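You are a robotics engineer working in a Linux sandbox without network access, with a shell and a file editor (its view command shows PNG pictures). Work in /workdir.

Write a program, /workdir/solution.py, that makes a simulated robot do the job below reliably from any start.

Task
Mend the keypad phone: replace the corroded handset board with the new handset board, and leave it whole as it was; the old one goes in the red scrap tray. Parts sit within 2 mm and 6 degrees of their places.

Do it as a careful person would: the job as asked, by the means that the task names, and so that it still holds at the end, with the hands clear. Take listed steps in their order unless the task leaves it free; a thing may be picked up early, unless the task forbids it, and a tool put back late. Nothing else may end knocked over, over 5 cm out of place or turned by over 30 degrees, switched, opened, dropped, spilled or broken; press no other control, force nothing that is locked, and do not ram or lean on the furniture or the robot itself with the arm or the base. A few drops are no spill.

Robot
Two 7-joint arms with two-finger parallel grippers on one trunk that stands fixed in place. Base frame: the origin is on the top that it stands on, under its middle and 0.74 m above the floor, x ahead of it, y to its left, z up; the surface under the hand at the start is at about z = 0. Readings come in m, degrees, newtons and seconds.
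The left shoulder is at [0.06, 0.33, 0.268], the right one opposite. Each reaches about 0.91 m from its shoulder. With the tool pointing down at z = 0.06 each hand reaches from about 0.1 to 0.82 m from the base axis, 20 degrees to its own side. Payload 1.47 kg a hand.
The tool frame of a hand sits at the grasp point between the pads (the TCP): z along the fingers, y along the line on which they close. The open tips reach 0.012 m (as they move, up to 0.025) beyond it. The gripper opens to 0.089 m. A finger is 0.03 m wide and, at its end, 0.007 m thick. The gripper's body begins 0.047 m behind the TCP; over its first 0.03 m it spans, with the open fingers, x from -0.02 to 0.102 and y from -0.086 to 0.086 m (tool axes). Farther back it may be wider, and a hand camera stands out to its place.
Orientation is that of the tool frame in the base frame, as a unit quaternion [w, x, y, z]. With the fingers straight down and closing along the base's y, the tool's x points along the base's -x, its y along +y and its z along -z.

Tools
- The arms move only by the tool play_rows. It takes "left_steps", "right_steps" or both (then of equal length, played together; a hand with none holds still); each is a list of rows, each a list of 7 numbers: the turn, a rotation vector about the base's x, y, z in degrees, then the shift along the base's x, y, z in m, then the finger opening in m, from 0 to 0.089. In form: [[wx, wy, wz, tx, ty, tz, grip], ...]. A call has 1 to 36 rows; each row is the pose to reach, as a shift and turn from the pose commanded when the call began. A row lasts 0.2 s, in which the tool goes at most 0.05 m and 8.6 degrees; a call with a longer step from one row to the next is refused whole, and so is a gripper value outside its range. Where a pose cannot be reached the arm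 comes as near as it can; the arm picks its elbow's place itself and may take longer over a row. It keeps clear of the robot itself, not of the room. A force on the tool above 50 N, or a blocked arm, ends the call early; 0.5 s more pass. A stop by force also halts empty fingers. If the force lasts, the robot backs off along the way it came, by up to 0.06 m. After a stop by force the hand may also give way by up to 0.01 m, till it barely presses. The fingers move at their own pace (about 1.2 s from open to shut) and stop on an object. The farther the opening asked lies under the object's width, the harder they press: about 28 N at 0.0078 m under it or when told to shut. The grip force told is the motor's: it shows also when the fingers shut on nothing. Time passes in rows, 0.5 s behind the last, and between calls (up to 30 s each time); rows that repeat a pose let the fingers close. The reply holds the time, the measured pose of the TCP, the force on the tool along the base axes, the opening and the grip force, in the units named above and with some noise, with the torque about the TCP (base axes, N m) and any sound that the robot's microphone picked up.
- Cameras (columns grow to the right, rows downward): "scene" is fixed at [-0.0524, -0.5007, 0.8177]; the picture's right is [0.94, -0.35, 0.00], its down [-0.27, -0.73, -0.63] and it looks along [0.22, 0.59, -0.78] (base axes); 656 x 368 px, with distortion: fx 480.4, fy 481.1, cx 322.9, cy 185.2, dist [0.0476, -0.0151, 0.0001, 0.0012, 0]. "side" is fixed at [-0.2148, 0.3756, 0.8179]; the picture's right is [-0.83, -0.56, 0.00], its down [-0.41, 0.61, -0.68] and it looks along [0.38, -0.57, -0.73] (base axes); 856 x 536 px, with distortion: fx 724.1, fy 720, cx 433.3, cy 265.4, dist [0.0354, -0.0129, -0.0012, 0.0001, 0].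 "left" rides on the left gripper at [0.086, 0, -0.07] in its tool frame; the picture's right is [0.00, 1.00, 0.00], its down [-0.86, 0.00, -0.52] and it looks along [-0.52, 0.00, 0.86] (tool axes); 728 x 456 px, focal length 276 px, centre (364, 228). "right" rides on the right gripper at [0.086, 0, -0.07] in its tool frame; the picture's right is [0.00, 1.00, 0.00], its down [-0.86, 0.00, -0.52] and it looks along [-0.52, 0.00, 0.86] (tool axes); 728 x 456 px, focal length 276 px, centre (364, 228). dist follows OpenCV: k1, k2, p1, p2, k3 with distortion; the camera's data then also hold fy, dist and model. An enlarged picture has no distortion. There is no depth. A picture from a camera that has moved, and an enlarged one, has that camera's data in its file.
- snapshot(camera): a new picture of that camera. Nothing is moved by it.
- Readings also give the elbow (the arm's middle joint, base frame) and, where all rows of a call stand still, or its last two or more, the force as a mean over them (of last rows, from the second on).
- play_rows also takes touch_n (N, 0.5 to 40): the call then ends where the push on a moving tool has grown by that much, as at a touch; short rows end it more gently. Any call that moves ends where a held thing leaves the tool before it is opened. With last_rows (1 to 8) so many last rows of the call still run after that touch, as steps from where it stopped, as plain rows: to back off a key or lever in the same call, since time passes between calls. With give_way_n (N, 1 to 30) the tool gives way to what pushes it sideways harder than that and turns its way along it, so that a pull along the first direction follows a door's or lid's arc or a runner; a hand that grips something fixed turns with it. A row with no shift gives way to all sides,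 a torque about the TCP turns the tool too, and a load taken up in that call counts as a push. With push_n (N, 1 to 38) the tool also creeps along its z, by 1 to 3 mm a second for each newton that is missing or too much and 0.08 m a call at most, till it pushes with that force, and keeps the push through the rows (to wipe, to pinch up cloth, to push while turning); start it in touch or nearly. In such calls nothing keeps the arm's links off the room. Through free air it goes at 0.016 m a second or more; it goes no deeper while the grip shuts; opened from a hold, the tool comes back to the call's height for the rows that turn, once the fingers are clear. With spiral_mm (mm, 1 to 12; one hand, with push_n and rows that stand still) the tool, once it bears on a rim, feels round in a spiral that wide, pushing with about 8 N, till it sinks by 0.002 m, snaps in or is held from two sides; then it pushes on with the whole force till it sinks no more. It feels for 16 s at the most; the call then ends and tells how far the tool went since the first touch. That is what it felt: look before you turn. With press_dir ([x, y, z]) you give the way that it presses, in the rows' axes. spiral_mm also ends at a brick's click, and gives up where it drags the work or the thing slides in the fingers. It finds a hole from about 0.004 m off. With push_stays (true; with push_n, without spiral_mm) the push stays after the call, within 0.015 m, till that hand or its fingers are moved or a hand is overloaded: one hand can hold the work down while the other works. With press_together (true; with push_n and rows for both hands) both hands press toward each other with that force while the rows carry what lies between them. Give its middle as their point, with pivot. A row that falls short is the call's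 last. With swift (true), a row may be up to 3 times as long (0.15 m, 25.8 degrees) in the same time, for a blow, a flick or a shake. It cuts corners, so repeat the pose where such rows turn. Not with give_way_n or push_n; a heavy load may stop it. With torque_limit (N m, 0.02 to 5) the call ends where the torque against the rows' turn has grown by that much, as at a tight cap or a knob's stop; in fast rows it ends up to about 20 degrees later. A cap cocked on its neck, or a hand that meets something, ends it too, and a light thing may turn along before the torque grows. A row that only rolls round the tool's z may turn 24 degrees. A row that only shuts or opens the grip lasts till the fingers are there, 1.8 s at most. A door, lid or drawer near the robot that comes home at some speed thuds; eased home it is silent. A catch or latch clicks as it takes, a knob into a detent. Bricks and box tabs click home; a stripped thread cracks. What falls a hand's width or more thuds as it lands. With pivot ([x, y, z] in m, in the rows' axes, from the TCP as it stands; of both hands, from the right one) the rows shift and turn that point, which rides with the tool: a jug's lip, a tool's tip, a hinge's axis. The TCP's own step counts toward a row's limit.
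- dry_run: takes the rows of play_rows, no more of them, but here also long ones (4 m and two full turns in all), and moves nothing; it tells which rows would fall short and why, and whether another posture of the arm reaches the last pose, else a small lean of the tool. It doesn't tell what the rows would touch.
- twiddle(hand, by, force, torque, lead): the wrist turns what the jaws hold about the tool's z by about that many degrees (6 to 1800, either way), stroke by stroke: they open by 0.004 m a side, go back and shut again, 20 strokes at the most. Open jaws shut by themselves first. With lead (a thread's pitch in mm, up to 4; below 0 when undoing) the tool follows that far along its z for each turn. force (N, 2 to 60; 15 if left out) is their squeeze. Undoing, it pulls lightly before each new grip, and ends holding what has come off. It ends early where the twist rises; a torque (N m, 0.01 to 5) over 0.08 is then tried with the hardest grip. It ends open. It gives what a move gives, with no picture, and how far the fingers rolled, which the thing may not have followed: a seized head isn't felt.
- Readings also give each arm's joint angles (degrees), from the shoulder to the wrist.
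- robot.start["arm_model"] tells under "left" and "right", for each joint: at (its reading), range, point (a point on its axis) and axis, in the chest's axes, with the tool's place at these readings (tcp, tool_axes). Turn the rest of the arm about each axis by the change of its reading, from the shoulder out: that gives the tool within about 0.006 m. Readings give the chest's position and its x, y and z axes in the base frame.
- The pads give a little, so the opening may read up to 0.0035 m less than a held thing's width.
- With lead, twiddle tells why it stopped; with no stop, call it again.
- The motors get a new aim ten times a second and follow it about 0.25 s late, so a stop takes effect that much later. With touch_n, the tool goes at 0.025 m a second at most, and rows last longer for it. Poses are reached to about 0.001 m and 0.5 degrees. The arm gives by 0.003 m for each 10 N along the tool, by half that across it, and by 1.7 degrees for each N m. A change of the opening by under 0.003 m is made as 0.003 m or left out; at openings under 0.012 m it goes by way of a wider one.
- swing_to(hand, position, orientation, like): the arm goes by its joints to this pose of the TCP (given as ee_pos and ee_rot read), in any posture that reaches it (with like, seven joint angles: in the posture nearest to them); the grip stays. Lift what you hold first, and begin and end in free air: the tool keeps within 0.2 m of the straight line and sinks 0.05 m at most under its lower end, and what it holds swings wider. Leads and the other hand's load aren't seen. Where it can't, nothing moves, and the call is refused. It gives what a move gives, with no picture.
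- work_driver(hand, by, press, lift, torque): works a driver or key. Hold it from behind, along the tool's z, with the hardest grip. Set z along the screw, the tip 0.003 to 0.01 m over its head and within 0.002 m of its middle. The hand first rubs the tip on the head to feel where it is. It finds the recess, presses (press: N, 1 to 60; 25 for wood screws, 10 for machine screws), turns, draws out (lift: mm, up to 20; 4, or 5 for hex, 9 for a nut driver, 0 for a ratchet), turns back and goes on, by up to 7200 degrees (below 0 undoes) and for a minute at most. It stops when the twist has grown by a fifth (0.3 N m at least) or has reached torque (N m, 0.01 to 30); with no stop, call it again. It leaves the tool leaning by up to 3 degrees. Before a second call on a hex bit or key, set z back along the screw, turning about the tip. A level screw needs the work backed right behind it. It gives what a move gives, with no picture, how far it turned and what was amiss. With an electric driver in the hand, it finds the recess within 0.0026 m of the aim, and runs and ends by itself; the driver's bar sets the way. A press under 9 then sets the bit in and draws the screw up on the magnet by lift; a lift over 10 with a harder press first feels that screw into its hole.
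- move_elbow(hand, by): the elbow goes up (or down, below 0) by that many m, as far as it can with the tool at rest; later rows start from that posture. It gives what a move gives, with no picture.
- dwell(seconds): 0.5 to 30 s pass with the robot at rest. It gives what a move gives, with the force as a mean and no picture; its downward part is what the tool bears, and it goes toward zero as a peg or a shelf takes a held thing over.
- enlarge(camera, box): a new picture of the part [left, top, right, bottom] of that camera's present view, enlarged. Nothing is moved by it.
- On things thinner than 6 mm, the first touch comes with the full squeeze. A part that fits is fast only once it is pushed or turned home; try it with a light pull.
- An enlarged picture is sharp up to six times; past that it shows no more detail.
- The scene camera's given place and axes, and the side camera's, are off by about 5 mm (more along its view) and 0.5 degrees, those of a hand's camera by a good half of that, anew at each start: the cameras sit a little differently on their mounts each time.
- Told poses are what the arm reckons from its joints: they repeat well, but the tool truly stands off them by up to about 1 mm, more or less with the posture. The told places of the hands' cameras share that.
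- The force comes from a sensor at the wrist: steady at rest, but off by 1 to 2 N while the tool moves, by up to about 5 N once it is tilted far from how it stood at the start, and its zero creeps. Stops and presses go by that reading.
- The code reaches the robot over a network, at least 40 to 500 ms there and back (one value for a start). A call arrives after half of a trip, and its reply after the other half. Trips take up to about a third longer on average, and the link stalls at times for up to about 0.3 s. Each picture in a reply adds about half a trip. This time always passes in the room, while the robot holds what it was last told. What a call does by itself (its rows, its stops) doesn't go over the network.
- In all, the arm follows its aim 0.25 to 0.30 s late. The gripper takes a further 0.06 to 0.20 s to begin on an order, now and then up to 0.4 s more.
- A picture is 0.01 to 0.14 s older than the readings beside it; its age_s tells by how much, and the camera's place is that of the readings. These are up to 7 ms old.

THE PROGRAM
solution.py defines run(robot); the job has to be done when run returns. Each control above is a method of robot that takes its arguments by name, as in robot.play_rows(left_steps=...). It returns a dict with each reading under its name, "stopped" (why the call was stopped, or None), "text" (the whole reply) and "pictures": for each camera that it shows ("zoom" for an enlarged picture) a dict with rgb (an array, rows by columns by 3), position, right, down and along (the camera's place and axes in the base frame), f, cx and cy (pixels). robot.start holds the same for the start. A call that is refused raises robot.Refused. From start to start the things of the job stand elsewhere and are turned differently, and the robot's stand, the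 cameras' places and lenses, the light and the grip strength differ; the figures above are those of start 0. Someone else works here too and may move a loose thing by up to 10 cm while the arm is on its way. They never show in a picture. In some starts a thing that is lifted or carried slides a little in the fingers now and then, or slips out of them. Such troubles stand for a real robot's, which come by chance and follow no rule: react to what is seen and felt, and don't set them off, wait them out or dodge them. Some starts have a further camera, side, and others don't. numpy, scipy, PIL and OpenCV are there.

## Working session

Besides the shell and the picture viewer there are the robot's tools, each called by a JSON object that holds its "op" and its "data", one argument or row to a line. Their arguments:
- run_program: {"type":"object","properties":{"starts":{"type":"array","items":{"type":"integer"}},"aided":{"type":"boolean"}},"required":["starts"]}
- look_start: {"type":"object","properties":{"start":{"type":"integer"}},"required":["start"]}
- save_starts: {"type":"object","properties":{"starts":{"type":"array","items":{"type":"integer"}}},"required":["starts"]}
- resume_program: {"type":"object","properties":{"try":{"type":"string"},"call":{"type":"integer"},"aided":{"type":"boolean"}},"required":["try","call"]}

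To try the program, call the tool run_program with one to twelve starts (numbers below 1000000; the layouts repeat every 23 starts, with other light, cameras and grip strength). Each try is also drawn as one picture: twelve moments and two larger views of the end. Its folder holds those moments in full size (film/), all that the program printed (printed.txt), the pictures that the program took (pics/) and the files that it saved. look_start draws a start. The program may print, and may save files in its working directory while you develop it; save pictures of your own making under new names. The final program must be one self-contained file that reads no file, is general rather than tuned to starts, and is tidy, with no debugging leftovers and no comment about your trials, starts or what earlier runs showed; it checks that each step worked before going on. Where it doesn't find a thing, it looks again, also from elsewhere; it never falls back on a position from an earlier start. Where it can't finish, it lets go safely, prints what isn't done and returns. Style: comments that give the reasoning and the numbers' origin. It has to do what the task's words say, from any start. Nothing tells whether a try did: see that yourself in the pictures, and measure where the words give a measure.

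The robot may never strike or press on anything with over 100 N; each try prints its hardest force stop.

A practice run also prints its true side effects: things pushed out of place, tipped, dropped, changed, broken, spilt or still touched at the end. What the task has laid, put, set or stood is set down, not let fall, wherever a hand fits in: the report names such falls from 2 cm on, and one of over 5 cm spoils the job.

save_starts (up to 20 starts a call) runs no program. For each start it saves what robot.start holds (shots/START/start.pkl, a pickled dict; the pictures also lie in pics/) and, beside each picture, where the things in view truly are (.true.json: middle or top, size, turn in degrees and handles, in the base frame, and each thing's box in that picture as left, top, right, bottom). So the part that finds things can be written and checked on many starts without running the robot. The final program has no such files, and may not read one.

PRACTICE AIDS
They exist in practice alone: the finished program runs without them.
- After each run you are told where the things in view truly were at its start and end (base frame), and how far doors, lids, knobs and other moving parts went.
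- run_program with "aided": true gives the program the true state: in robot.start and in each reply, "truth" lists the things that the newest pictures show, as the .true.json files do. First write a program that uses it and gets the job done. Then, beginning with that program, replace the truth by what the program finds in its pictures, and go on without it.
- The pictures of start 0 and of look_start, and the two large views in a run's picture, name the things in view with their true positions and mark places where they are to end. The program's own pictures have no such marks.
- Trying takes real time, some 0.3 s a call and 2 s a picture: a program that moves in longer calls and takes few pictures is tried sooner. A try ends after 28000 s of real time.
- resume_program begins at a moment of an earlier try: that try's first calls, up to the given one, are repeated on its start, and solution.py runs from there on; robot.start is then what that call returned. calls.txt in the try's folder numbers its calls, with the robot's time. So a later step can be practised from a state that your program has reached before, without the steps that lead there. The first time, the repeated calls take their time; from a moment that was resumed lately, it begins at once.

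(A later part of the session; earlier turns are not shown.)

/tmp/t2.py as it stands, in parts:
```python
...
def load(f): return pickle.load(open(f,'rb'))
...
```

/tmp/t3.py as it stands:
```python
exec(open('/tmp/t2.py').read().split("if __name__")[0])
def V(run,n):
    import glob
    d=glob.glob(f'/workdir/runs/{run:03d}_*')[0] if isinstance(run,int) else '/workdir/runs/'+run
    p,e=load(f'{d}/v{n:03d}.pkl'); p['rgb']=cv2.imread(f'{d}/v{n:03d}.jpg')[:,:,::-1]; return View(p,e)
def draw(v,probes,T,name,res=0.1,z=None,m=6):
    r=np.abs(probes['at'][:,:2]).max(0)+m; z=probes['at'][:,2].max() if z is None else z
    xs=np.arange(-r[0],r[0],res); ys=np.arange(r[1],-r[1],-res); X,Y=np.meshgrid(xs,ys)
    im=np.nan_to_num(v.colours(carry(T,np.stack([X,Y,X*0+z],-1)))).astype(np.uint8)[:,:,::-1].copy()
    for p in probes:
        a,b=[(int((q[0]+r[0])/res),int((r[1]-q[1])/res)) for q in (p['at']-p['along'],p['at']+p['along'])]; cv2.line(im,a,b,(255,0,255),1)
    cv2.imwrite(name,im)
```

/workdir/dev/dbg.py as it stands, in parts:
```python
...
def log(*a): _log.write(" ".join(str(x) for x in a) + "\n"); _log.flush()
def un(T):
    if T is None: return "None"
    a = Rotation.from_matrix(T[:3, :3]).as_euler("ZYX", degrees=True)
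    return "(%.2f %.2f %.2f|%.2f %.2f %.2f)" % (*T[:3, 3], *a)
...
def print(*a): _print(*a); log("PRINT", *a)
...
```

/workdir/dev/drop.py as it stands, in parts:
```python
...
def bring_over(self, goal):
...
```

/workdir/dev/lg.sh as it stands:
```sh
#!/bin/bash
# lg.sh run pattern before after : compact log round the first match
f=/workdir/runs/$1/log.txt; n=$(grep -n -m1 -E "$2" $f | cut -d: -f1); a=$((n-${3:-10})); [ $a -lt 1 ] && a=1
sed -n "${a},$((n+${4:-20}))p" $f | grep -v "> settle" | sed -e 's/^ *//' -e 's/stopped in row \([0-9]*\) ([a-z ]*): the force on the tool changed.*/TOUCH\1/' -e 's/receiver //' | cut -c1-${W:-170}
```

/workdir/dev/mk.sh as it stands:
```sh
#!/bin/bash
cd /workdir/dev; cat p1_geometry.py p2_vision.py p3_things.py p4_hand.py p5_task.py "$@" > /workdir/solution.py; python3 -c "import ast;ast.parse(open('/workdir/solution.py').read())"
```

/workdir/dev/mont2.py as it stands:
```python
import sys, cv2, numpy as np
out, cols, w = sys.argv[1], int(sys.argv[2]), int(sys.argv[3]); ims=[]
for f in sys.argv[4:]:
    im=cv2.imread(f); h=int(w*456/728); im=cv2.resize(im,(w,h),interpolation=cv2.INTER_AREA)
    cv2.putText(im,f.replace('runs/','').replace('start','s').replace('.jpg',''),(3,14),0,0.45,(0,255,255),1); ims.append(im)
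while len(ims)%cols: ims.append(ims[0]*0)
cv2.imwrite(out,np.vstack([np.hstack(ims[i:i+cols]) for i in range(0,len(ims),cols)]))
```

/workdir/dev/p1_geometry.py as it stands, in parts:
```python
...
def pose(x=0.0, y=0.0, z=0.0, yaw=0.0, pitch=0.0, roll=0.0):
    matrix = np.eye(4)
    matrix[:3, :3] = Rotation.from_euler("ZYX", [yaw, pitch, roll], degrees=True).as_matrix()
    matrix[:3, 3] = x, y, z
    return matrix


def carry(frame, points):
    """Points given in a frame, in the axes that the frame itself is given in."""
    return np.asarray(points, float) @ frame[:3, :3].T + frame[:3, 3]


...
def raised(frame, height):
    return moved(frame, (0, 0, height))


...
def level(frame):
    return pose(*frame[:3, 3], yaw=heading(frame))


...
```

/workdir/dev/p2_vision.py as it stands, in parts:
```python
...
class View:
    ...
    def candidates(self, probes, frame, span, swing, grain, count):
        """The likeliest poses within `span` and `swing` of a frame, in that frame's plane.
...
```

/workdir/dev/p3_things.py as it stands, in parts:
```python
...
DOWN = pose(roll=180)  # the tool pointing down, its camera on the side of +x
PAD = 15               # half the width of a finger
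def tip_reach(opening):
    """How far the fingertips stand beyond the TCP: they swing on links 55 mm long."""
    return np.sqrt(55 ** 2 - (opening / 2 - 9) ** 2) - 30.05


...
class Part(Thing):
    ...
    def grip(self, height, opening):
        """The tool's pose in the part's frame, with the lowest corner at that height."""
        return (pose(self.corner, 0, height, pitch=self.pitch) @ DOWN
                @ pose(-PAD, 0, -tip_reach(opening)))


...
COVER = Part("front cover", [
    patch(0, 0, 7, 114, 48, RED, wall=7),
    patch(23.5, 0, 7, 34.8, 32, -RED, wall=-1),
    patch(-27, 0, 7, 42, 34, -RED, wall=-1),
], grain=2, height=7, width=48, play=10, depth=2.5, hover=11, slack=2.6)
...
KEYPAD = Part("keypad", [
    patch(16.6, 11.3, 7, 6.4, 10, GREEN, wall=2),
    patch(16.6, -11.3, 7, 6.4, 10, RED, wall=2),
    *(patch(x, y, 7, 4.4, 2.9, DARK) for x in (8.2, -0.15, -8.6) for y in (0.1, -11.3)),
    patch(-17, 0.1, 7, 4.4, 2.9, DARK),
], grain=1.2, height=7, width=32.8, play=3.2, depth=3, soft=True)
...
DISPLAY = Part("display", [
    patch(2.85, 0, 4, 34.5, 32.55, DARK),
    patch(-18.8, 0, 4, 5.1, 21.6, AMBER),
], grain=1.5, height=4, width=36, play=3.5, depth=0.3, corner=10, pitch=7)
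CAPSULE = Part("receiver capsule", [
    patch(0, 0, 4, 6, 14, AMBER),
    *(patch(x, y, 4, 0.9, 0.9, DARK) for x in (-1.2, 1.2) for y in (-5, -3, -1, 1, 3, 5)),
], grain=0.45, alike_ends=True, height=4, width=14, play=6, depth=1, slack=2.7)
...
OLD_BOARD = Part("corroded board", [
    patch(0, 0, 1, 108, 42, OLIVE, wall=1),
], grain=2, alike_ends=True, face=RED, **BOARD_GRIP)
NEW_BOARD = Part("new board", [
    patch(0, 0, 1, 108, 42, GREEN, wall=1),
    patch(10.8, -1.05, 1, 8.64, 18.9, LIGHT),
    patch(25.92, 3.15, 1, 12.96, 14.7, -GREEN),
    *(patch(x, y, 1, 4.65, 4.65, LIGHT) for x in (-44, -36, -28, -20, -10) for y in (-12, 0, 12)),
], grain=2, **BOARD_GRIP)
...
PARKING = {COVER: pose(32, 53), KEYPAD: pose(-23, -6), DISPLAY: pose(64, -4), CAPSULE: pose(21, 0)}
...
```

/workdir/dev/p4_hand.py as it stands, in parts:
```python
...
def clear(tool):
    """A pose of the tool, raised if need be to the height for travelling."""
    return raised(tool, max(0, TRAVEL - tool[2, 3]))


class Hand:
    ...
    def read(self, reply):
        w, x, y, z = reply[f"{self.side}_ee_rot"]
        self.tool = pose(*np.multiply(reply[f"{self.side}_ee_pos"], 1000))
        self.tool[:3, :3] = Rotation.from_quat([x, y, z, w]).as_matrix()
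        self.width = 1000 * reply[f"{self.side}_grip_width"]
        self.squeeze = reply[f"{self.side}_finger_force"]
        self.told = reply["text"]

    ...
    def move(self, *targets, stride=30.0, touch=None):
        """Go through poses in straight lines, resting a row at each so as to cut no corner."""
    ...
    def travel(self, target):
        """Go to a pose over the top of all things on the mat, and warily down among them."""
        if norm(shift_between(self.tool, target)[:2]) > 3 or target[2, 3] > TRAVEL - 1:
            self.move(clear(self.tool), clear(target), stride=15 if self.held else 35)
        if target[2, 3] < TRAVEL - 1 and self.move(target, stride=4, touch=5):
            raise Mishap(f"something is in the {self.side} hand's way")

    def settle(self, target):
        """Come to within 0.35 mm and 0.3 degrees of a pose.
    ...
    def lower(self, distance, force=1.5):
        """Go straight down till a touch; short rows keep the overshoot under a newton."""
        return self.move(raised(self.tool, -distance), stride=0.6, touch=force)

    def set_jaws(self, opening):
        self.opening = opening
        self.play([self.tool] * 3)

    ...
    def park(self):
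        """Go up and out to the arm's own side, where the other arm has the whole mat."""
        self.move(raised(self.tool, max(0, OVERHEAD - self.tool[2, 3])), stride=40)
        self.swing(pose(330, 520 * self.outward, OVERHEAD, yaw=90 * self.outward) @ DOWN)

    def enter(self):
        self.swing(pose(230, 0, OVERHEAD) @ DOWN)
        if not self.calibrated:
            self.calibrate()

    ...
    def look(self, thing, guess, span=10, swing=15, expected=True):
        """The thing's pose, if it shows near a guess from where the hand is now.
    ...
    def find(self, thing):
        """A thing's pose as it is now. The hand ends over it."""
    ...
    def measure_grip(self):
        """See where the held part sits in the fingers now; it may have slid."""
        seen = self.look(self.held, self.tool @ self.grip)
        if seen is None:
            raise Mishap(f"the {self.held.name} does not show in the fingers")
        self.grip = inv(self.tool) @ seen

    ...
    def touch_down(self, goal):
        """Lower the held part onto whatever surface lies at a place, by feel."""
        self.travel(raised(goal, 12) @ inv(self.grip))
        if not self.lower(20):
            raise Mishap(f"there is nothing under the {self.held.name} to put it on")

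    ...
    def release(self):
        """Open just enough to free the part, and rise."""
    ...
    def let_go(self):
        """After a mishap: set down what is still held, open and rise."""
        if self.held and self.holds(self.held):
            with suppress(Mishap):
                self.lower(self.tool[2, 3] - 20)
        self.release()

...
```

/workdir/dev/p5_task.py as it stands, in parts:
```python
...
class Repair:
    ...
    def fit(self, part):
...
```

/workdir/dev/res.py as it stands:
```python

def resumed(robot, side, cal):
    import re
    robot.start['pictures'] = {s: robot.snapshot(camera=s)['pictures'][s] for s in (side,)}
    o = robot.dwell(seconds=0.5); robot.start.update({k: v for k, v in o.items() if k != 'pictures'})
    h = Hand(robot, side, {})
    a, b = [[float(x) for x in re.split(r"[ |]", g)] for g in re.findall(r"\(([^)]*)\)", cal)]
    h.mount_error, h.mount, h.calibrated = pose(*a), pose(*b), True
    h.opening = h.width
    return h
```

```bash
cd /workdir; grep -v misfit runs/023_start9/log.txt | cut -c1-150; python3 dev/mont2.py /tmp/m1.png 3 600 $(ls -v runs/023_start9/v0*.jpg)
```

```text
      #0 t92 r (187.00 18.50 54.80|2.97 0.21 -12.40) F [0.1, 0.2, -0.1] w58.1 0.1 
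      #1 t93 r (187.00 18.40 54.80|2.97 0.21 -12.40) F [0.1, 0.4, 0.0] w54.1 0.2 
    look v002 front cover (186.85 11.83 29.30|2.93 0.38 -12.22) q [0.88, 0.88]
      #3 t95 r (187.10 18.40 54.70|2.97 0.21 -12.40) F [0.1, 0.4, 0.0] w50.2 0.0 
    look v004 front cover (186.82 11.84 29.35|2.94 0.43 -12.38) q [0.91, 0.91]
      #5 t96 r (187.10 18.60 55.30|2.97 0.21 -12.51) F [0.1, -0.2, 2.4] w47.2 1.2 
    look v006 front cover (186.98 12.15 28.91|3.04 0.27 -12.24) q [0.87, 0.87, 0.09]
      #7 t98 r (187.60 20.50 58.00|2.98 0.22 -12.75) F [0.2, 0.5, 0.0] w43.6 0.1 stopped in row 3 (right hand): the held thing left the tool; the comm
PRINT the right hand was stopped: stopped in row 3 (right hand): the held thing left the tool; the commanded pose is now the measured one
    look v008 front cover (187.06 11.73 29.24|3.04 0.40 -12.27) q [0.87, 0.87]
      #9 t100 r (187.60 20.50 58.00|2.97 0.22 -12.74) F [0.3, 0.7, 0.6] w39.6 0.1 
    look v010 front cover (187.06 11.81 28.98|3.19 0.20 -12.55) q [0.8, 0.8]
```

View /tmp/m1.png

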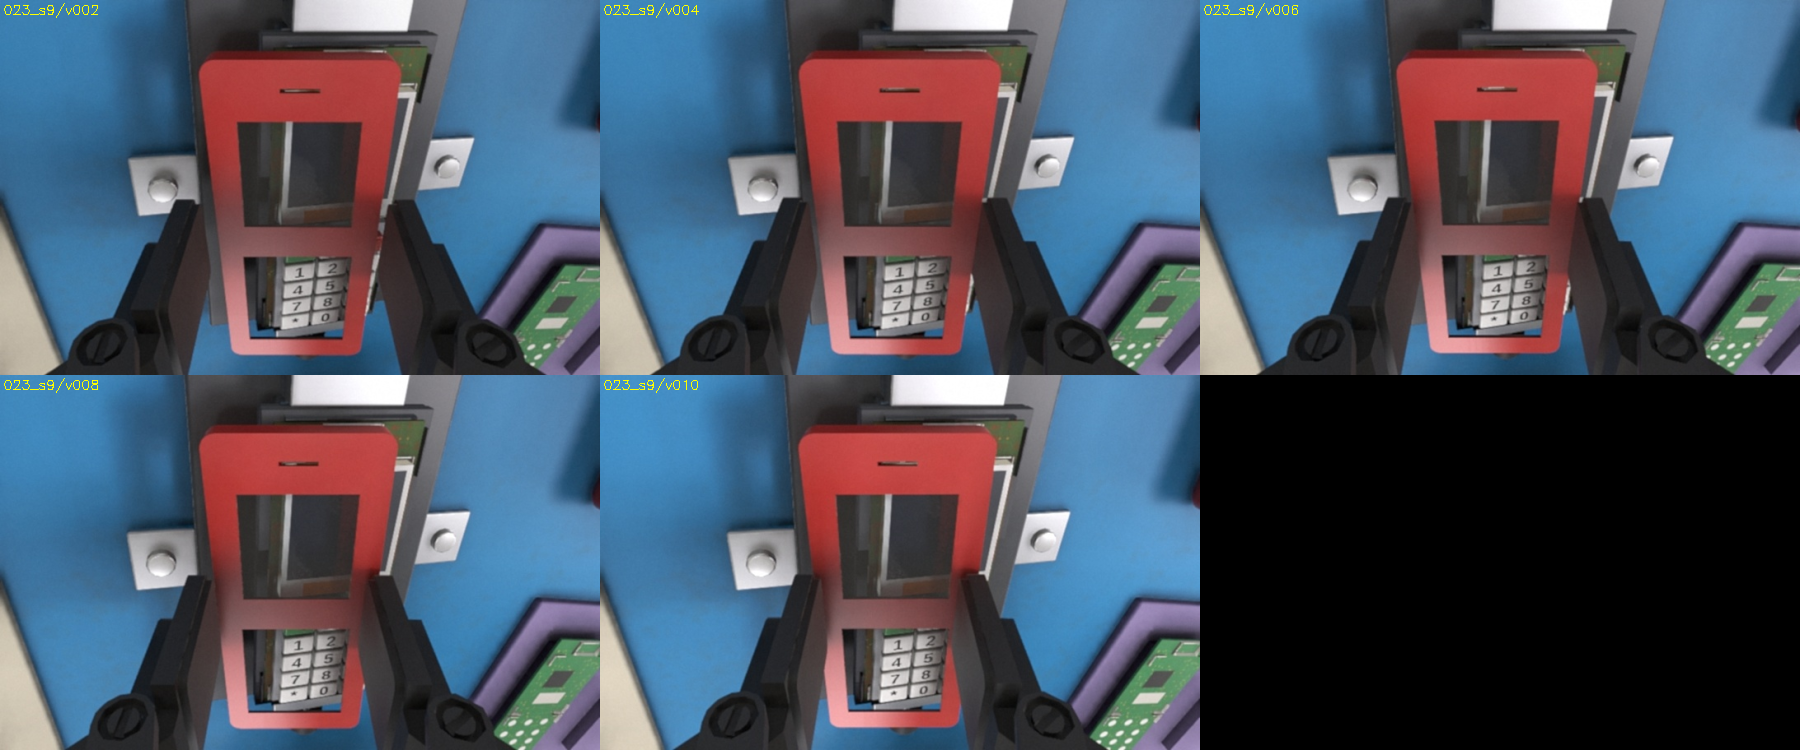

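```bash
cd /workdir; cat > dev/x3.py <<EOF
def run(robot):
    h = resumed(robot, 'right', "$(grep -m1 'cal v' runs/022_start9/log.txt | cut -c1-150)")
    place = pose(187.08, 11.89, 29.20, 2.93, 0.33, -12.2)
    h.set_jaws(53)
    h.move(place @ COVER.grip(0.5, 48))
    h.look(COVER, place)
    h.set_jaws(40); h.held, h.grip = COVER, inv(h.tool) @ place
    h.move(raised(h.tool, 20)); h.measure_grip()
    goal = pose(217, 238, 7)
    h.bring_over(goal); h.touch_down(goal); h.release()
    for depth in (5.5, 4.5, 3.5):
        place = level(h.find(COVER)); place[2, 3] = 7
        h.opening = 53; h.travel(place @ COVER.grip(10, 48)); h.settle(place @ COVER.grip(10, 48))
        h.move(place @ COVER.grip(depth, 48), stride=1)
        log("BITE", 14 - (h.tool[2, 3] - tip_reach(48)))
        try: h.set_jaws(40)
        except Mishap as m: print(m)
        h.release()
EOF
dev/mk.sh dbg.py res.py x3.py
```

```text
(no output)
```

{"op": "resume_program", "data": {
  "try": "022_start9",
  "call": 53
}}

```text
start 9: the program ran to its end; ended at 154 s after 37 calls; force stops 0; side effects: none; picture: runs/024_start9/film.png
truly, at the start (base frame, m): new handset board middle [0.074, -0.14, 0.015], turned -101.0 degrees; keypad middle [0.163, 0.0, 0.031], turned -90.0 degrees; small display middle [0.211, 0.0, 0.029], turned -90.0 degrees; front cover middle [0.19, 0.0, 0.029], turned -90.0 degrees; scrap top [0.243, -0.193, 0.006], turned -89.0 degrees; leaflet middle [0.502, 0.047, 0.133], turned -96.0 degrees; washer middle [0.247, -0.447, 0.015], turned -90.0 degrees; red scrap tray middle [0.243, -0.193, 0.015], turned -89.0 degrees; washer middle [0.247, -0.492, 0.015], turned -90.0 degrees; clamp jaw middle [0.18, -0.451, 0.015], turned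 -90.0 degrees; cream cover rest middle [0.185, 0.185, 0.008], turned -90.0 degrees; thumb nut middle [0.247, -0.56, 0.014], turned -90.0 degrees; grey clamp rest middle [0.185, -0.515, 0.008], turned -90.0 degrees; clamp jaw middle [0.12, -0.451, 0.015], turned -90.0 degrees; cleaned circuit board middle [0.185, -0.545, 0.015], turned -90.0 degrees
truly, at the end (base frame, m): new handset board middle [0.074, -0.14, 0.015], turned -101.0 degrees; keypad middle [0.163, 0.0, 0.03], turned -90.0 degrees; small display middle [0.211, 0.0, 0.029], turned -90.0 degrees; front cover middle [0.217, 0.24, 0.01], turned -90.0 degrees; corroded handset board middle [0.19, 0.0, 0.027], turned -90.0 degrees; cream cover rest middle [0.185, 0.185, 0.008], turned -90.0 degrees; mended orange phone middle [0.15, 0.465, 0.008], turned -90.0 degrees; leaflet middle [0.502, 0.047, 0.133], turned -96.0 degrees; brown return box inner wall middle [0.15, 0.577, 0.002], turned to -0.0 degrees (shut 90.0, open 0.0); brown return box right front ear middle [0.271, 0.631, 0.002], turned to -0.0 degrees (shut 90.0, open 0.0); brown return box wall top middle [0.15, 0.605, 0.002], turned to -0.0 degrees (shut 90.0, open 0.0); brown return box front wall middle [0.15, 0.632, 0.002], turned to -0.0 degrees (shut 90.0, open 0.0); leaflet middle [0.469, 0.8, 0.133], turned -90.0 degrees; brown return box right side middle [0.271, 0.731, 0.002], turned to 0.0 degrees (shut 90.0, open 0.0); red scrap tray middle [0.243, -0.193, 0.015], turned -89.0 degrees; brown return box left front ear middle [0.029, 0.631, 0.002], turned to -0.0 degrees (shut 90.0, open 0.0)
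truly, parts that move: brown return box right front ear turns from 90 (shut) to 0 (open) degrees: -0 at the start, -0 to -0 on the way, -0 at the end; brown return box inner wall turns from 90 (shut) to 0 (open) degrees: -0 at the start, -0 to -0 on the way, -0 at the end; brown return box wall top turns from 90 (shut) to 0 (open) degrees: -0 at the start, -0 to -0 on the way, -0 at the end; brown return box front wall turns from 90 (shut) to 0 (open) degrees: -0 at the start, -0 to -0 on the way, -0 at the end; brown return box right side turns from 90 (shut) to 0 (open) degrees: 0 at the start, 0 to 0 on the way, 0 at the end; brown return box left front ear turns from 90 (shut) to 0 (open) degrees: -0 at the start, -0 to -0 on the way, -0 at the end
```

```bash
cd /workdir; grep -v misfit runs/024_start9/log.txt | grep -E -A1 "BITE|look|grip" | grep -v "^--" | grep -v "^ *>" | cut -c1-140
```

```text
    look v003 front cover (186.90 11.78 29.36|2.93 0.34 -12.16) q [0.89, 0.89]
      #4 t96 r (186.80 16.60 52.30|2.97 0.21 -12.40) F [0.1, 0.4, 0.1] w47.9 26.6 
    look v006 front cover (186.97 11.27 48.41|3.08 0.33 -12.24) q [0.83, 0.84, 0.27, 0.08]
    grip (-0.13 0.08 23.63|-0.04 -0.08 -0.16)
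    look v008 front cover (216.54 237.79 43.39|0.01 1.58 -0.17) q [0.74, 0.74, 0.77, 0.77]
    grip (-0.37 -0.11 22.96|-0.15 -1.53 0.37)
    look v014 front cover (217.43 238.84 7.23|-0.03 -0.15 0.03) q [0.87, 0.87]
      #15 t118 r (217.50 239.20 39.80|-0.11 0.11 -0.23) F [0.2, 0.3, 0.0] w52.8 0.0 
BITE 1.4650262212918115
      #18 t123 r (217.70 240.20 37.60|-0.11 0.00 -0.00) F [0.3, -0.6, 3.3] w39.9 0.0 
    look v022 front cover (217.49 239.08 7.32|-0.03 -0.19 0.12) q [0.87, 0.87]
      #23 t131 r (217.70 239.30 39.40|0.46 0.00 -0.00) F [0.2, 0.2, -0.1] w52.8 0.0 
BITE 2.2650262212918086
      #26 t136 r (218.30 240.80 37.70|-0.12 -0.34 0.34) F [0.7, -0.1, 4.7] w39.6 0.2 
    look v030 front cover (217.65 239.66 7.31|-0.32 -0.18 -0.04) q [0.87, 0.87]
      #31 t145 r (217.50 239.50 39.30|-0.11 -0.34 0.11) F [0.2, 0.3, -0.2] w52.5 0.0 
BITE 3.565026221291806
      #33 t149 r (217.80 242.10 37.40|-0.11 0.00 0.23) F [0.4, 1.2, 3.7] w40.3 0.8 
```

```bash
cd /workdir; grep -n -E "cal v|> find new board" runs/021_start6/log.txt | cut -c1-150; W=130 dev/lg.sh 021_start6 "> find new board" 6 0; cat > dev/x3.py <<EOF
def trial(h, part, place, x, turn, width, bite, top, pitch=0):
    op = width + 3.5; h.opening = op
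    g = lambda z, o: place @ pose(yaw=turn) @ pose(x + PAD * (pitch == 0), 0, z, pitch=pitch) @ DOWN @ pose(-PAD, 0, -tip_reach(o))
    h.travel(g(top + 3, op)); h.settle(g(top + 3, op))
    t = h.move(g(top - bite, width), stride=0.6, touch=1.5)
    got = top - carry(inv(place) @ h.tool, [(PAD, 0, tip_reach(op if t else width))])[0, 2]
    try: h.set_jaws(width - 8)
    except Mishap as m: print(m)
    w, s = h.width, h.squeeze
    try: h.move(raised(h.tool, 5), stride=1)
    except Mishap as m: print(m)
    s2 = h.squeeze
    if s2 > 5: h.lower(8)
    log("BITE", part.name, "x", x, "turn", turn, "pitch", pitch, "touch", t, "bite %.2f" % got, "w", w, s, s2)
    h.set_jaws(op); h.move(clear(h.tool))
def run(robot):
    h = resumed(robot, 'left', "$(grep 'cal v' runs/021_start6/log.txt | tail -1 | cut -c1-150)")
    h.places[OLD_BOARD] = pose(300, -170, 6, -111)
    for x, pitch in ((-2, 0), (20, 0), (-3, 12)):
        place = level(h.find(OLD_BOARD)); place[2, 3] = 6
        trial(h, OLD_BOARD, place, x, 0, 42, 4, 2.5, pitch)
    h.park()
    h = resumed(robot, 'right', "$(grep -m1 'cal v' runs/021_start6/log.txt | cut -c1-150)")
    h.enter()
    for part, turn, width, bites in ((DISPLAY, 0, 36, (1.3, 2.2, 3)), (DISPLAY, 90, 43, (2.2, 3.2)), (KEYPAD, 0, 32.8, (1.3, 2.3)), (KEYPAD, 90, 41, (2.3, 3.5)), (CAPSULE, 0, 14, (1,)), (COVER, 0, 48, (4, 4.8))):
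        h.places.setdefault(part, pose(185, 185, 7) @ PARKING[part])
        for bite in bites:
            try:
                place = level(h.find(part)); place[2, 3] = 7
                trial(h, part, place, 0, turn, width, bite, part.height)
            except Mishap as m: print(m); h.let_go()
EOF
dev/mk.sh dbg.py res.py x3.py
```

```text
17:    cal v008 (-2.11 0.12 0.27|0.17 -0.02 0.03) (86.32 0.95 -70.55|89.95 0.02 -31.09) [1.0, 1.0, 1.0]
189:    cal v099 (0.90 -0.20 -5.36|0.00 0.10 0.03) (86.46 -0.54 -69.77|89.92 -0.06 -31.19) [1.0, 1.0, 1.0]
241: > find new board 
286: > find new board 
look v126 red scrap tray (300.49 -170.04 8.74|-111.55 -2.76 -0.06) q [0.8, 0.8]
> find corroded board 
#127 t226 l (298.40 -171.10 66.50|-111.29 12.00 0.14) F [0.0, -0.3, 0.1] w44.8 0.0 
misfit 0.47 -2.75
look v128 corroded board (299.56 -169.64 6.06|-111.37 -0.24 -0.16) q [0.97, 0.97, 0.33, 0.97]
misfit 1.18 -2.41
> find new board 
```

{"op": "resume_program", "data": {
  "try": "021_start6",
  "call": 128
}}

```text
start 6: the program ran to its end; ended at 490 s after 146 calls; force stops 0; side effects: none; picture: runs/025_start6/film.png
truly, at the start (base frame, m): new handset board middle [0.099, -0.148, 0.015], turned -85.0 degrees; keypad middle [0.163, 0.0, 0.031], turned -90.0 degrees; small display middle [0.211, 0.0, 0.029], turned -90.0 degrees; front cover middle [0.19, 0.0, 0.029], turned -90.0 degrees; scrap top [0.3, -0.17, 0.006], turned -111.0 degrees; leaflet middle [0.496, -0.033, 0.133], turned -91.0 degrees; red scrap tray middle [0.3, -0.17, 0.015], turned -111.0 degrees; cream cover rest middle [0.185, 0.185, 0.008], turned -90.0 degrees; washer middle [0.247, -0.447, 0.015], turned -90.0 degrees; washer middle [0.247, -0.492, 0.015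], turned -90.0 degrees; clamp jaw middle [0.18, -0.451, 0.015], turned -90.0 degrees; purple board rest middle [0.102, -0.186, 0.008], turned -85.0 degrees; clamp jaw middle [0.12, -0.451, 0.015], turned -90.0 degrees
truly, at the end (base frame, m): new handset board middle [0.099, -0.148, 0.015], turned -85.0 degrees; keypad middle [0.163, 0.179, 0.01], turned -90.0 degrees; small display middle [0.251, 0.182, 0.009], turned -90.0 degrees; receiver capsule middle [0.206, 0.185, 0.009], turned -90.0 degrees; front cover middle [0.218, 0.245, 0.01], turned -91.0 degrees; corroded handset board middle [0.301, -0.171, 0.007], turned 158.0 degrees; scrap top [0.299, -0.169, 0.006], turned -112.0 degrees; cream cover rest middle [0.185, 0.185, 0.008], turned -90.0 degrees; mended orange phone middle [0.15, 0.465, 0.008], turned -90.0 degrees; brown return box inner wall middle [0.15, 0.577, 0.002], turned to -0.0 degrees (shut 90.0, open 0.0); brown return box right front ear middle [0.271, 0.631, 0.002], turned to -0.0 degrees (shut 90.0, open 0.0); brown return box wall top middle [0.15, 0.605, 0.002], turned to -0.0 degrees (shut 90.0, open 0.0); leaflet middle [0.496, -0.033, 0.133], turned -91.0 degrees; brown return box front wall middle [0.15, 0.632, 0.002], turned to -0.0 degrees (shut 90.0, open 0.0); leaflet middle [0.469, 0.8, 0.133], turned -90.0 degrees; brown return box right side middle [0.271, 0.731, 0.002], turned to 0.0 degrees (shut 90.0, open 0.0)
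truly, parts that move: brown return box right front ear turns from 90 (shut) to 0 (open) degrees: -0 at the start, -0 to -0 on the way, -0 at the end; brown return box inner wall turns from 90 (shut) to 0 (open) degrees: -0 at the start, -0 to -0 on the way, -0 at the end; brown return box wall top turns from 90 (shut) to 0 (open) degrees: -0 at the start, -0 to -0 on the way, -0 at the end; brown return box front wall turns from 90 (shut) to 0 (open) degrees: -0 at the start, -0 to -0 on the way, -0 at the end; brown return box right side turns from 90 (shut) to 0 (open) degrees: 0 at the start, 0 to 0 on the way, 0 at the end; brown return box left front ear turns from 90 (shut) to 0 (open) degrees: -0 at the start, -0 to -0 on the way, -0 at the end
the right hand was stopped: stopped in row 6 (right hand): the held thing left the tool; the commanded pose is now the measured one
the right hand was stopped: stopped in row 3 (right hand): the held thing left the tool; the commanded pose is now the measured one
```

```bash
cd /workdir; grep -E "BITE|PRINT|Error|error" runs/025_start6/log.txt | cut -c1-140
```

```text
BITE corroded board x -2 turn 0 pitch 0 touch True bite 1.56 w 33.9 0.2 0.1
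BITE corroded board x 20 turn 0 pitch 0 touch True bite 2.30 w 33.9 0.0 0.1
BITE corroded board x -3 turn 0 pitch 12 touch True bite 2.22 w 39.699999999999996 15.7 15.2
BITE display x 0 turn 0 pitch 0 touch False bite 1.04 w 28.0 0.0 0.1
BITE display x 0 turn 0 pitch 0 touch False bite 2.11 w 28.5 0.0 0.1
BITE display x 0 turn 0 pitch 0 touch False bite 2.61 w 36.0 27.6 27.1
BITE display x 0 turn 90 pitch 0 touch False bite 2.61 w 34.7 0.1 0.1
BITE display x 0 turn 90 pitch 0 touch False bite 3.81 w 42.9 27.1 26.9
BITE keypad x 0 turn 0 pitch 0 touch False bite 1.01 w 25.3 0.1 0.1
BITE keypad x 0 turn 0 pitch 0 touch False bite 1.83 w 31.7 16.3 16.1
BITE keypad x 0 turn 90 pitch 0 touch False bite 2.03 w 33.6 0.5 0.1
PRINT the right hand was stopped: stopped in row 6 (right hand): the held thing left the tool; the commanded pose is now the measured one
BITE keypad x 0 turn 90 pitch 0 touch False bite 2.76 w 30.4 1.1 0.0
BITE receiver capsule x 0 turn 0 pitch 0 touch False bite 1.28 w 6.1000000000000005 0.1 0.1
BITE front cover x 0 turn 0 pitch 0 touch False bite 3.34 w 39.699999999999996 0.1 0.1
PRINT the right hand was stopped: stopped in row 3 (right hand): the held thing left the tool; the commanded pose is now the measured one
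BITE front cover x 0 turn 0 pitch 0 touch False bite 4.52 w 39.699999999999996 0.1 0.1
```

```bash
cd /workdir; cat > /tmp/bites.py <<'EOF'
import re,sys,glob,numpy as np,collections
tr=lambda o: np.sqrt(55**2-(o/2-9)**2)-30.05
W={'front cover':48,'keypad':32.8,'display':36,'receiver capsule':14,'corroded board':42,'new board':42}
res=collections.defaultdict(list)
for f in sorted(sum([glob.glob(f'/workdir/runs/{a}_*/log.txt') for a in sys.argv[1:]],[])):
    L=open(f).read().split('\n'); part=None
    for i,l in enumerate(L):
        m=re.match(r' > pick (.*?) $',l)
        if m: part=m[1]
        m=re.match(r'\s+look v\d+ (.*?) \((\S+) (\S+) (\S+)\|',l)
        if m and m[1]==part: zs=float(m[4])
        m=re.match(r'\s+grip \((\S+) (\S+) (\S+)\|(\S+) (\S+) (\S+)\)',l)
        if m and part:
            x,y,z,_,p,_=map(float,m.groups())
            low=z-tr(W[part])*np.cos(np.radians(p))-15*abs(np.sin(np.radians(p)))
            res[part,'phone' if zs>52-15 and 0 else 'a' if sum(k==part for k in [re.sub(r' > pick (.*?) $',r'\1',q) for q in L[:i] if q.startswith(' > pick')])==1 else 'b'].append(round(low,1)); part=None
for k,v in res.items(): print(k,sorted(v))
EOF
python3 /tmp/bites.py 021; grep -B9 -A1 "BITE front" runs/025_start6/log.txt | grep -v misfit | cut -c1-130
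```

```text
('front cover', 'a') [np.float64(1.7), np.float64(2.0), np.float64(2.2), np.float64(2.2), np.float64(2.2), np.float64(2.6), np.float64(2.9), np.float64(3.4)]
('keypad', 'a') [np.float64(3.4), np.float64(3.7), np.float64(3.7), np.float64(3.7), np.float64(3.8), np.float64(3.8), np.float64(4.2), np.float64(4.4)]
('display', 'a') [np.float64(0.2), np.float64(0.3), np.float64(0.4), np.float64(0.5), np.float64(0.5), np.float64(0.5), np.float64(0.5), np.float64(0.8)]
('receiver capsule', 'a') [np.float64(1.3), np.float64(1.5), np.float64(1.5), np.float64(1.5), np.float64(1.7), np.float64(2.0), np.float64(2.0), np.float64(2.1)]
('corroded board', 'a') [np.float64(-3.0), np.float64(-3.0), np.float64(-2.6), np.float64(-2.4), np.float64(-2.4), np.float64(-2.4), np.float64(-1.7)]
('new board', 'a') [np.float64(-3.4), np.float64(-2.6), np.float64(-2.6), np.float64(-2.5), np.float64(-2.2), np.float64(-2.2), np.float64(-1.4)]
('receiver capsule', 'b') [np.float64(0.0), np.float64(0.0), np.float64(0.1), np.float64(0.1), np.float64(0.6), np.float64(0.6), np.float64(0.7)]
('display', 'b') [np.float64(0.4), np.float64(0.5), np.float64(0.5), np.float64(0.7), np.float64(0.7), np.float64(0.8), np.float64(0.8)]
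('keypad', 'b') [np.float64(3.6), np.float64(3.7), np.float64(3.7), np.float64(3.8), np.float64(3.8), np.float64(3.9), np.float64(3.9), np.float64(4.4), np.float64(4.6)]
('front cover', 'b') [np.float64(1.6), np.float64(1.6), np.float64(1.6), np.float64(2.0), np.float64(2.2), np.float64(2.2), np.float64(3.1)]
    look v126 front cover (218.01 238.34 5.77|-0.17 -0.38 0.01) q [0.87, 0.87]
      #127 t462 r (217.10 238.50 39.30|-0.00 -0.11 -0.00) F [-0.1, 0.0, 1.3] w50.9 0.1 
   > settle (218.01 238.34 39.34|-0.17 0.00 180.00) 
      #128 t464 r (218.40 238.10 39.60|-0.11 0.46 -0.00) F [0.0, 0.0, 0.9] w50.9 0.1 
      #129 t465 r (217.80 238.10 39.20|-0.34 -0.11 0.11) F [-0.3, -0.2, 1.3] w50.9 0.1 
      #130 t468 r (217.80 238.10 33.50|-0.34 -0.11 0.11) F [0.3, -0.1, 1.4] w50.9 0.0 
      #131 t470 r (218.60 240.10 36.80|-0.34 0.12 0.23) F [0.5, 0.3, 5.5] w39.7 0.1 
      #132 t472 r (218.50 238.10 37.90|-0.34 0.23 -0.12) F [0.2, -0.2, 1.0] w39.7 0.1 
BITE front cover x 0 turn 0 pitch 0 touch False bite 3.34 w 39.699999999999996 0.1 0.1
      #133 t474 r (218.50 238.30 38.00|-0.34 0.23 -0.00) F [0.2, -0.1, 0.9] w51.5 0.1 
--
      #135 t476 r (217.20 238.30 66.40|0.23 -0.34 -0.00) F [0.1, -0.2, 1.2] w57.6 0.1 
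    look v136 front cover (217.97 239.07 5.70|-0.20 -0.31 -0.03) q [0.87, 0.87]
      #137 t479 r (218.20 238.90 39.70|-0.23 -0.34 0.00) F [0.0, 0.0, 1.3] w51.5 0.0 
   > settle (217.97 239.07 39.34|-0.20 0.00 180.00) 
      #138 t482 r (218.50 238.60 32.40|-0.23 0.23 -0.00) F [0.1, 0.0, 1.4] w51.5 0.2 
      #139 t485 r (218.40 239.80 36.90|-0.34 0.34 0.11) F [-0.1, -0.8, 3.0] w39.7 0.1 stopped in row 3 (right hand): the held thin
PRINT the right hand was stopped: stopped in row 3 (right hand): the held thing left the tool; the commanded pose is now the measu
      #140 t487 r (218.70 240.20 41.50|-0.34 0.34 0.11) F [0.0, -0.5, 1.4] w39.7 0.1 
BITE front cover x 0 turn 0 pitch 0 touch False bite 4.52 w 39.699999999999996 0.1 0.1
      #141 t489 r (218.70 240.20 41.50|-0.34 0.34 0.11) F [0.1, -0.4, 1.4] w51.5 0.1 
```

```bash
cd /workdir; python3 - <<'EOF'
import json
for t in json.load(open('shots/0/pics/000_scene.true.json')) if 1 else []:
    s=str(t)
    if any(k in s for k in ('keypad','display','front cover','handset board')): print(s[:260])
EOF
cat /tmp/t2.py | head -20; for r in 022_start4 022_start5 022_start6; do echo == $r; W=110 dev/lg.sh $r "DROP keypad" 0 22 | grep -E "^look|DROP|^#.* 1[89][0-9]\.[0-9]*\|"; done
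```

```text
import sys,pickle,time,warnings; warnings.simplefilter('ignore')
exec(''.join(open(f'/workdir/dev/{n}.py').read() for n in('p1_geometry','p2_vision','p3_things')))
np.set_printoptions(precision=2,suppress=True,linewidth=220)
def load(f): return pickle.load(open(f,'rb'))
def un(T): return np.r_[T[:3,3],Rotation.from_matrix(T[:3,:3]).as_euler('ZYX',degrees=True)]
MOUNT=pose(86.2,0,-70.3)@pose(pitch=-31.13)@pose(yaw=90)
def fix(s): return pose(*load(f'/workdir/dev/calj{s}.pkl'))
if __name__=='__main__':
  for s in range(4):
    p=load(f'/workdir/runs/008_start{s}/f50.pkl'); v=View(p,np.eye(4)); tool=v.told@inv(MOUNT)
    w=50
    P=finger_edges(w)
    out=[]
    for d in [(0,0,0),(4,0,0),(-4,0,0),(0,4,0),(0,-4,0),(0,0,5),(0,0,-5),(4,4,5),(-4,-4,-5)]:
        T,q=v.fit(P,tool@pose(*d),3.4,0.3,0.3); out.append((round(q,2),un(inv(tool)@T)[:3].round(1).tolist()))
    print(s,w,out)
    T,q=v.fit(P,tool,3.4,0.3,0.3)
    E=inv(v.told)@tool@inv(T)@v.told
    print('  ',un(E),un(fix(s)), 'diff at part',carry(inv(fix(s)),carry(inv(MOUNT),[0,0,25]))-carry(inv(E),carry(inv(MOUNT),[0,0,25])))
  for s in range(4):
== 022_start4
DROP keypad (164.06 45.73 65.60|0.14 0.02 -179.99)
look v081 keypad None q [0.0, 0.1, 0.1, 0.1, 0.0, 0.1, 0.1, 0.1, 0.0, 0.12, 0.1, 0.1, 0.0, 0.1, 0.1, 0.1, 0.0,
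#82 t152 r (153.10 101.10 189.90|0.00 -0.11 -0.34) F [0.1, -0.3, 0.5] w35.5 0.1 
#84 t156 r (150.00 29.10 189.30|-0.34 0.23 0.11) F [-0.1, 0.2, 0.6] w35.5 0.0 
look v085 keypad None q [0.23, 0.35, 0.45, 0.28, 0.23, 0.38, 0.33, 0.28, 0.25, 0.33, 0.28, 0.25, 0.28, 0.33, 0
#86 t159 r (149.40 30.20 190.10|0.23 0.23 0.00) F [0.1, 0.2, 0.4] w35.5 0.1 
look v087 keypad None q [0.23, 0.33, 0.35, 0.28, 0.25, 0.38, 0.35, 0.28, 0.25, 0.35, 0.28, 0.3, 0.28, 0.33, 0.
#88 t161 r (157.10 27.60 190.10|0.11 0.23 0.00) F [0.1, 0.0, 0.4] w35.5 0.0 
look v089 keypad None q [0.25, 0.35, 0.28, 0.4, 0.25, 0.35, 0.4, 0.25, 0.23, 0.38, 0.3, 0.4, 0.28, 0.35, 0.23,
#90 t163 r (164.50 42.00 189.90|-0.34 -0.12 -0.34) F [-0.4, 0.0, 0.3] w35.5 0.0 
look v091 keypad None q [0.23, 0.28, 0.3, 0.23, 0.2, 0.3, 0.25, 0.28, 0.28, 0.3, 0.3, 0.28, 0.3, 0.3, 0.25, 0.
#92 t166 r (149.40 -8.80 189.50|-0.46 -0.23 0.34) F [-0.1, 0.4, 0.5] w35.5 0.1 
#94 t170 r (150.10 38.00 190.20|0.46 0.23 0.00) F [-0.5, 0.1, 0.4] w35.5 0.0 
== 022_start5
DROP keypad (163.80 45.25 66.37|0.05 -0.04 -179.93)
look v082 keypad None q [0.0, 0.1, 0.1, 0.1, 0.0, 0.1, 0.1, 0.1, 0.0, 0.1, 0.1, 0.1, 0.0, 0.1, 0.1, 0.05, 0.0,
#83 t135 r (152.60 93.30 190.00|0.11 -0.00 0.11) F [0.0, 0.1, -0.2] w36.0 0.1 
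#85 t139 r (160.90 27.40 189.10|0.11 0.34 -0.34) F [0.0, 0.4, -0.2] w36.0 0.0 
look v086 keypad None q [0.3, 0.38, 0.38, 0.28, 0.33, 0.38, 0.33, 0.25, 0.3, 0.38, 0.35, 0.28, 0.3, 0.3, 0.28,
#87 t141 r (149.90 15.50 190.00|0.23 -0.00 0.11) F [0.0, 0.0, -0.3] w36.0 0.1 
look v088 keypad None q [0.25, 0.35, 0.33, 0.28, 0.25, 0.47, 0.38, 0.28, 0.28, 0.38, 0.38, 0.5, 0.15, 0.38, 0.
#89 t143 r (149.50 19.40 190.10|0.11 0.00 -0.00) F [0.0, -0.2, -0.1] w36.0 0.0 
look v090 keypad None q [0.2, 0.45, 0.45, 0.38, 0.25, 0.4, 0.38, 0.25, 0.28, 0.38, 0.42, 0.35, 0.33, 0.42, 0.3
#91 t145 r (150.80 -16.90 190.30|-0.34 -0.23 -0.34) F [0.1, -0.1, 0.1] w36.0 0.0 
#93 t149 r (181.10 28.70 189.60|0.34 0.23 0.23) F [0.0, 0.2, -0.1] w36.0 0.1 
look v094 keypad None q [0.3, 0.3, 0.28, 0.28, 0.3, 0.25, 0.3, 0.33, 0.2, 0.3, 0.3, 0.25, 0.3, 0.25, 0.28, 0.2
#95 t152 r (149.30 203.20 189.70|-0.23 -0.11 0.00) F [0.4, -0.3, -0.2] w36.0 0.1 
== 022_start6
DROP keypad (163.12 119.25 65.91|-0.08 0.13 179.91)
look v082 keypad None q [0.05, 0.12, 0.07, 0.07, 0.05, 0.05, 0.07, 0.1, 0.05, 0.07, 0.03, 0.07, 0.07, 0.1, 0.0
#83 t142 r (152.80 175.60 190.80|-0.00 -0.11 0.11) F [0.4, 0.5, -0.1] w36.0 0.1 
#85 t146 r (150.10 100.30 189.50|-0.00 -0.11 0.11) F [0.4, 0.3, -0.5] w36.0 0.1 
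look v086 keypad (153.69 99.27 3.76|-176.90 1.56 -14.57) q [0.25, 0.68, 0.5, 0.28, 0.33, 0.68, 0.55, 0.28, 0.2
```

```bash
cd /workdir; nproc; cat > /tmp/t5.py <<'EOF'
exec(open('/tmp/t3.py').read())
import re,glob,multiprocessing as mp
cv2.setNumThreads(1)
P={p.name:p for p in (COVER,KEYPAD,DISPLAY,CAPSULE,OLD_BOARD,NEW_BOARD)}
cases=[]
for s in range(12):
    L=open(f'/workdir/runs/022_start{s}/log.txt').read().split('\n')
    for i,l in enumerate(L):
        m=re.match(r'DROP (.*?) \((\S+) (\S+) (\S+)\|(\S+)',l)
        if m:
            n=int(re.match(r'\s+#(\d+)',L[i+1])[1])+1
            while not glob.glob(f'/workdir/runs/022_start{s}/v{n:03d}.pkl'): n+=1
            cases.append((s,n,m[1],float(m[2]),float(m[3]),float(m[5])))
OLD=[(0, 0), (4, 0), (-4, 0), (9, 0), (-9, 0), (0, 8), (0, -8), (15, 0), (-15, 0)]
def ring(rs,n=8): return [(0,0)]+[(r*np.cos(a),r*np.sin(a)) for r in rs for a in np.arange(n)*2*np.pi/n]
def search(v,t,guess,leans,span,swing,refit):
    fits=[]
    for k,(p,r) in enumerate(leans):
        f=guess@pose(pitch=p,roll=r)
        st=[f,*v.candidates(t.probes,f,span,swing,t.grain,3)]
        fits+=[v.fit(t.probes,s,t.grain) for s in st]
        seen,q=max(fits,key=lambda f:f[1])
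        if refit and q>0.3:
            fits.append(v.fit(t.probes,seen,t.grain)); seen,q=max(fits,key=lambda f:f[1])
        if q>0.75: break
    return seen,q,k
def one(c):
    s,n,name,x,y,yaw=c; v=V(f'022_start{s}',n); t=P[name]; out=[]
    g=pose(x,y-10*np.sign(y) if 'board' not in name else y,14,yaw)
    for leans,refit in ((OLD,0),(ring([6,13,22,32,42]),0),(ring([8,18,30,42]),1)):
        t0=time.process_time(); seen,q,k=search(v,t,g,leans,35,40,refit); out.append((q,k,time.process_time()-t0))
    return "%2d %-8s"%(s,name.split()[-1] if 'board' not in name else name[:3])+" | ".join("%.2f %2d %4.1fs"%o for o in out)+" "+str(un(seen).round(0))
if __name__=='__main__':
    with mp.Pool(8) as p: R=p.map(one,cases)
    for r in sorted(R,key=lambda r:r[3:11]):
        if float(r[11:15])<0.75: print(r)
EOF
OMP_NUM_THREADS=1 python3 /tmp/t5.py
```

```text
2
 1 capsule 0.32  8  1.1s | 0.32 40  5.1s | 0.32 32  4.4s [217.  75.  50.  -8.  30.  -7.]
 2 capsule 0.30  8  1.1s | 0.36 40  5.1s | 0.38 32  4.5s [206.  59.  25.  20. -12. -15.]
 7 capsule 0.46  8  1.1s | 0.52 40  5.2s | 0.61 32  4.4s [231. 122.  69.  27. -14. -50.]
 9 capsule 0.32  8  1.1s | 0.32 40  5.2s | 0.32 32  4.4s [203.  57.  21.  46.  -8.  -1.]
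10 capsule 0.29  8  1.1s | 0.32 40  5.2s | 0.32 32  4.3s [201.  58.  17.  -9.  -7.  -4.]
 2 cor     0.33  8  0.4s | 0.58 40  1.8s | 0.39 32  1.7s [ 219. -108.  -13.  -45.  -39.   -5.]
 3 cor     0.50  8  0.4s | 0.61 40  1.9s | 0.69 32  1.7s [194. -39.  -6.  -6.   4.  17.]
 6 cor     0.36  8  0.4s | 0.44 40  1.8s | 0.53 32  1.6s [235. -92.  -6. -48. -23. -13.]
 9 cor     0.36  8  0.4s | 0.44 40  1.7s | 0.44 32  1.6s [ 195. -127.    1.    7.  -23.   19.]
 9 cover   0.65  8  0.8s | 0.66 40  4.0s | 0.66 32  3.6s [186.  12.  28.   3.   1.  -9.]
 0 display 0.42  8  0.3s | 0.44 40  1.6s | 0.47 32  1.5s [263.   8.  41.  -1.  14.  14.]
 7 display 0.61  8  0.4s | 0.81 23  0.9s | 1.00 31  1.4s [226.  36.  15.   6.   5. -41.]
 4 keypad  0.47  8  0.4s | 0.90 31  1.6s | 0.90 23  1.3s [163.  28.  22.  -0.  -0. -45.]
 5 keypad  0.42  8  0.4s | 0.90 39  2.0s | 0.90 31  1.7s [166.  25.  24.  -0.   0. -52.]
11 keypad  0.23  8  0.5s | 0.25 40  2.0s | 0.28 32  1.6s [190.  76.  21. -41.   2.  -8.]
```

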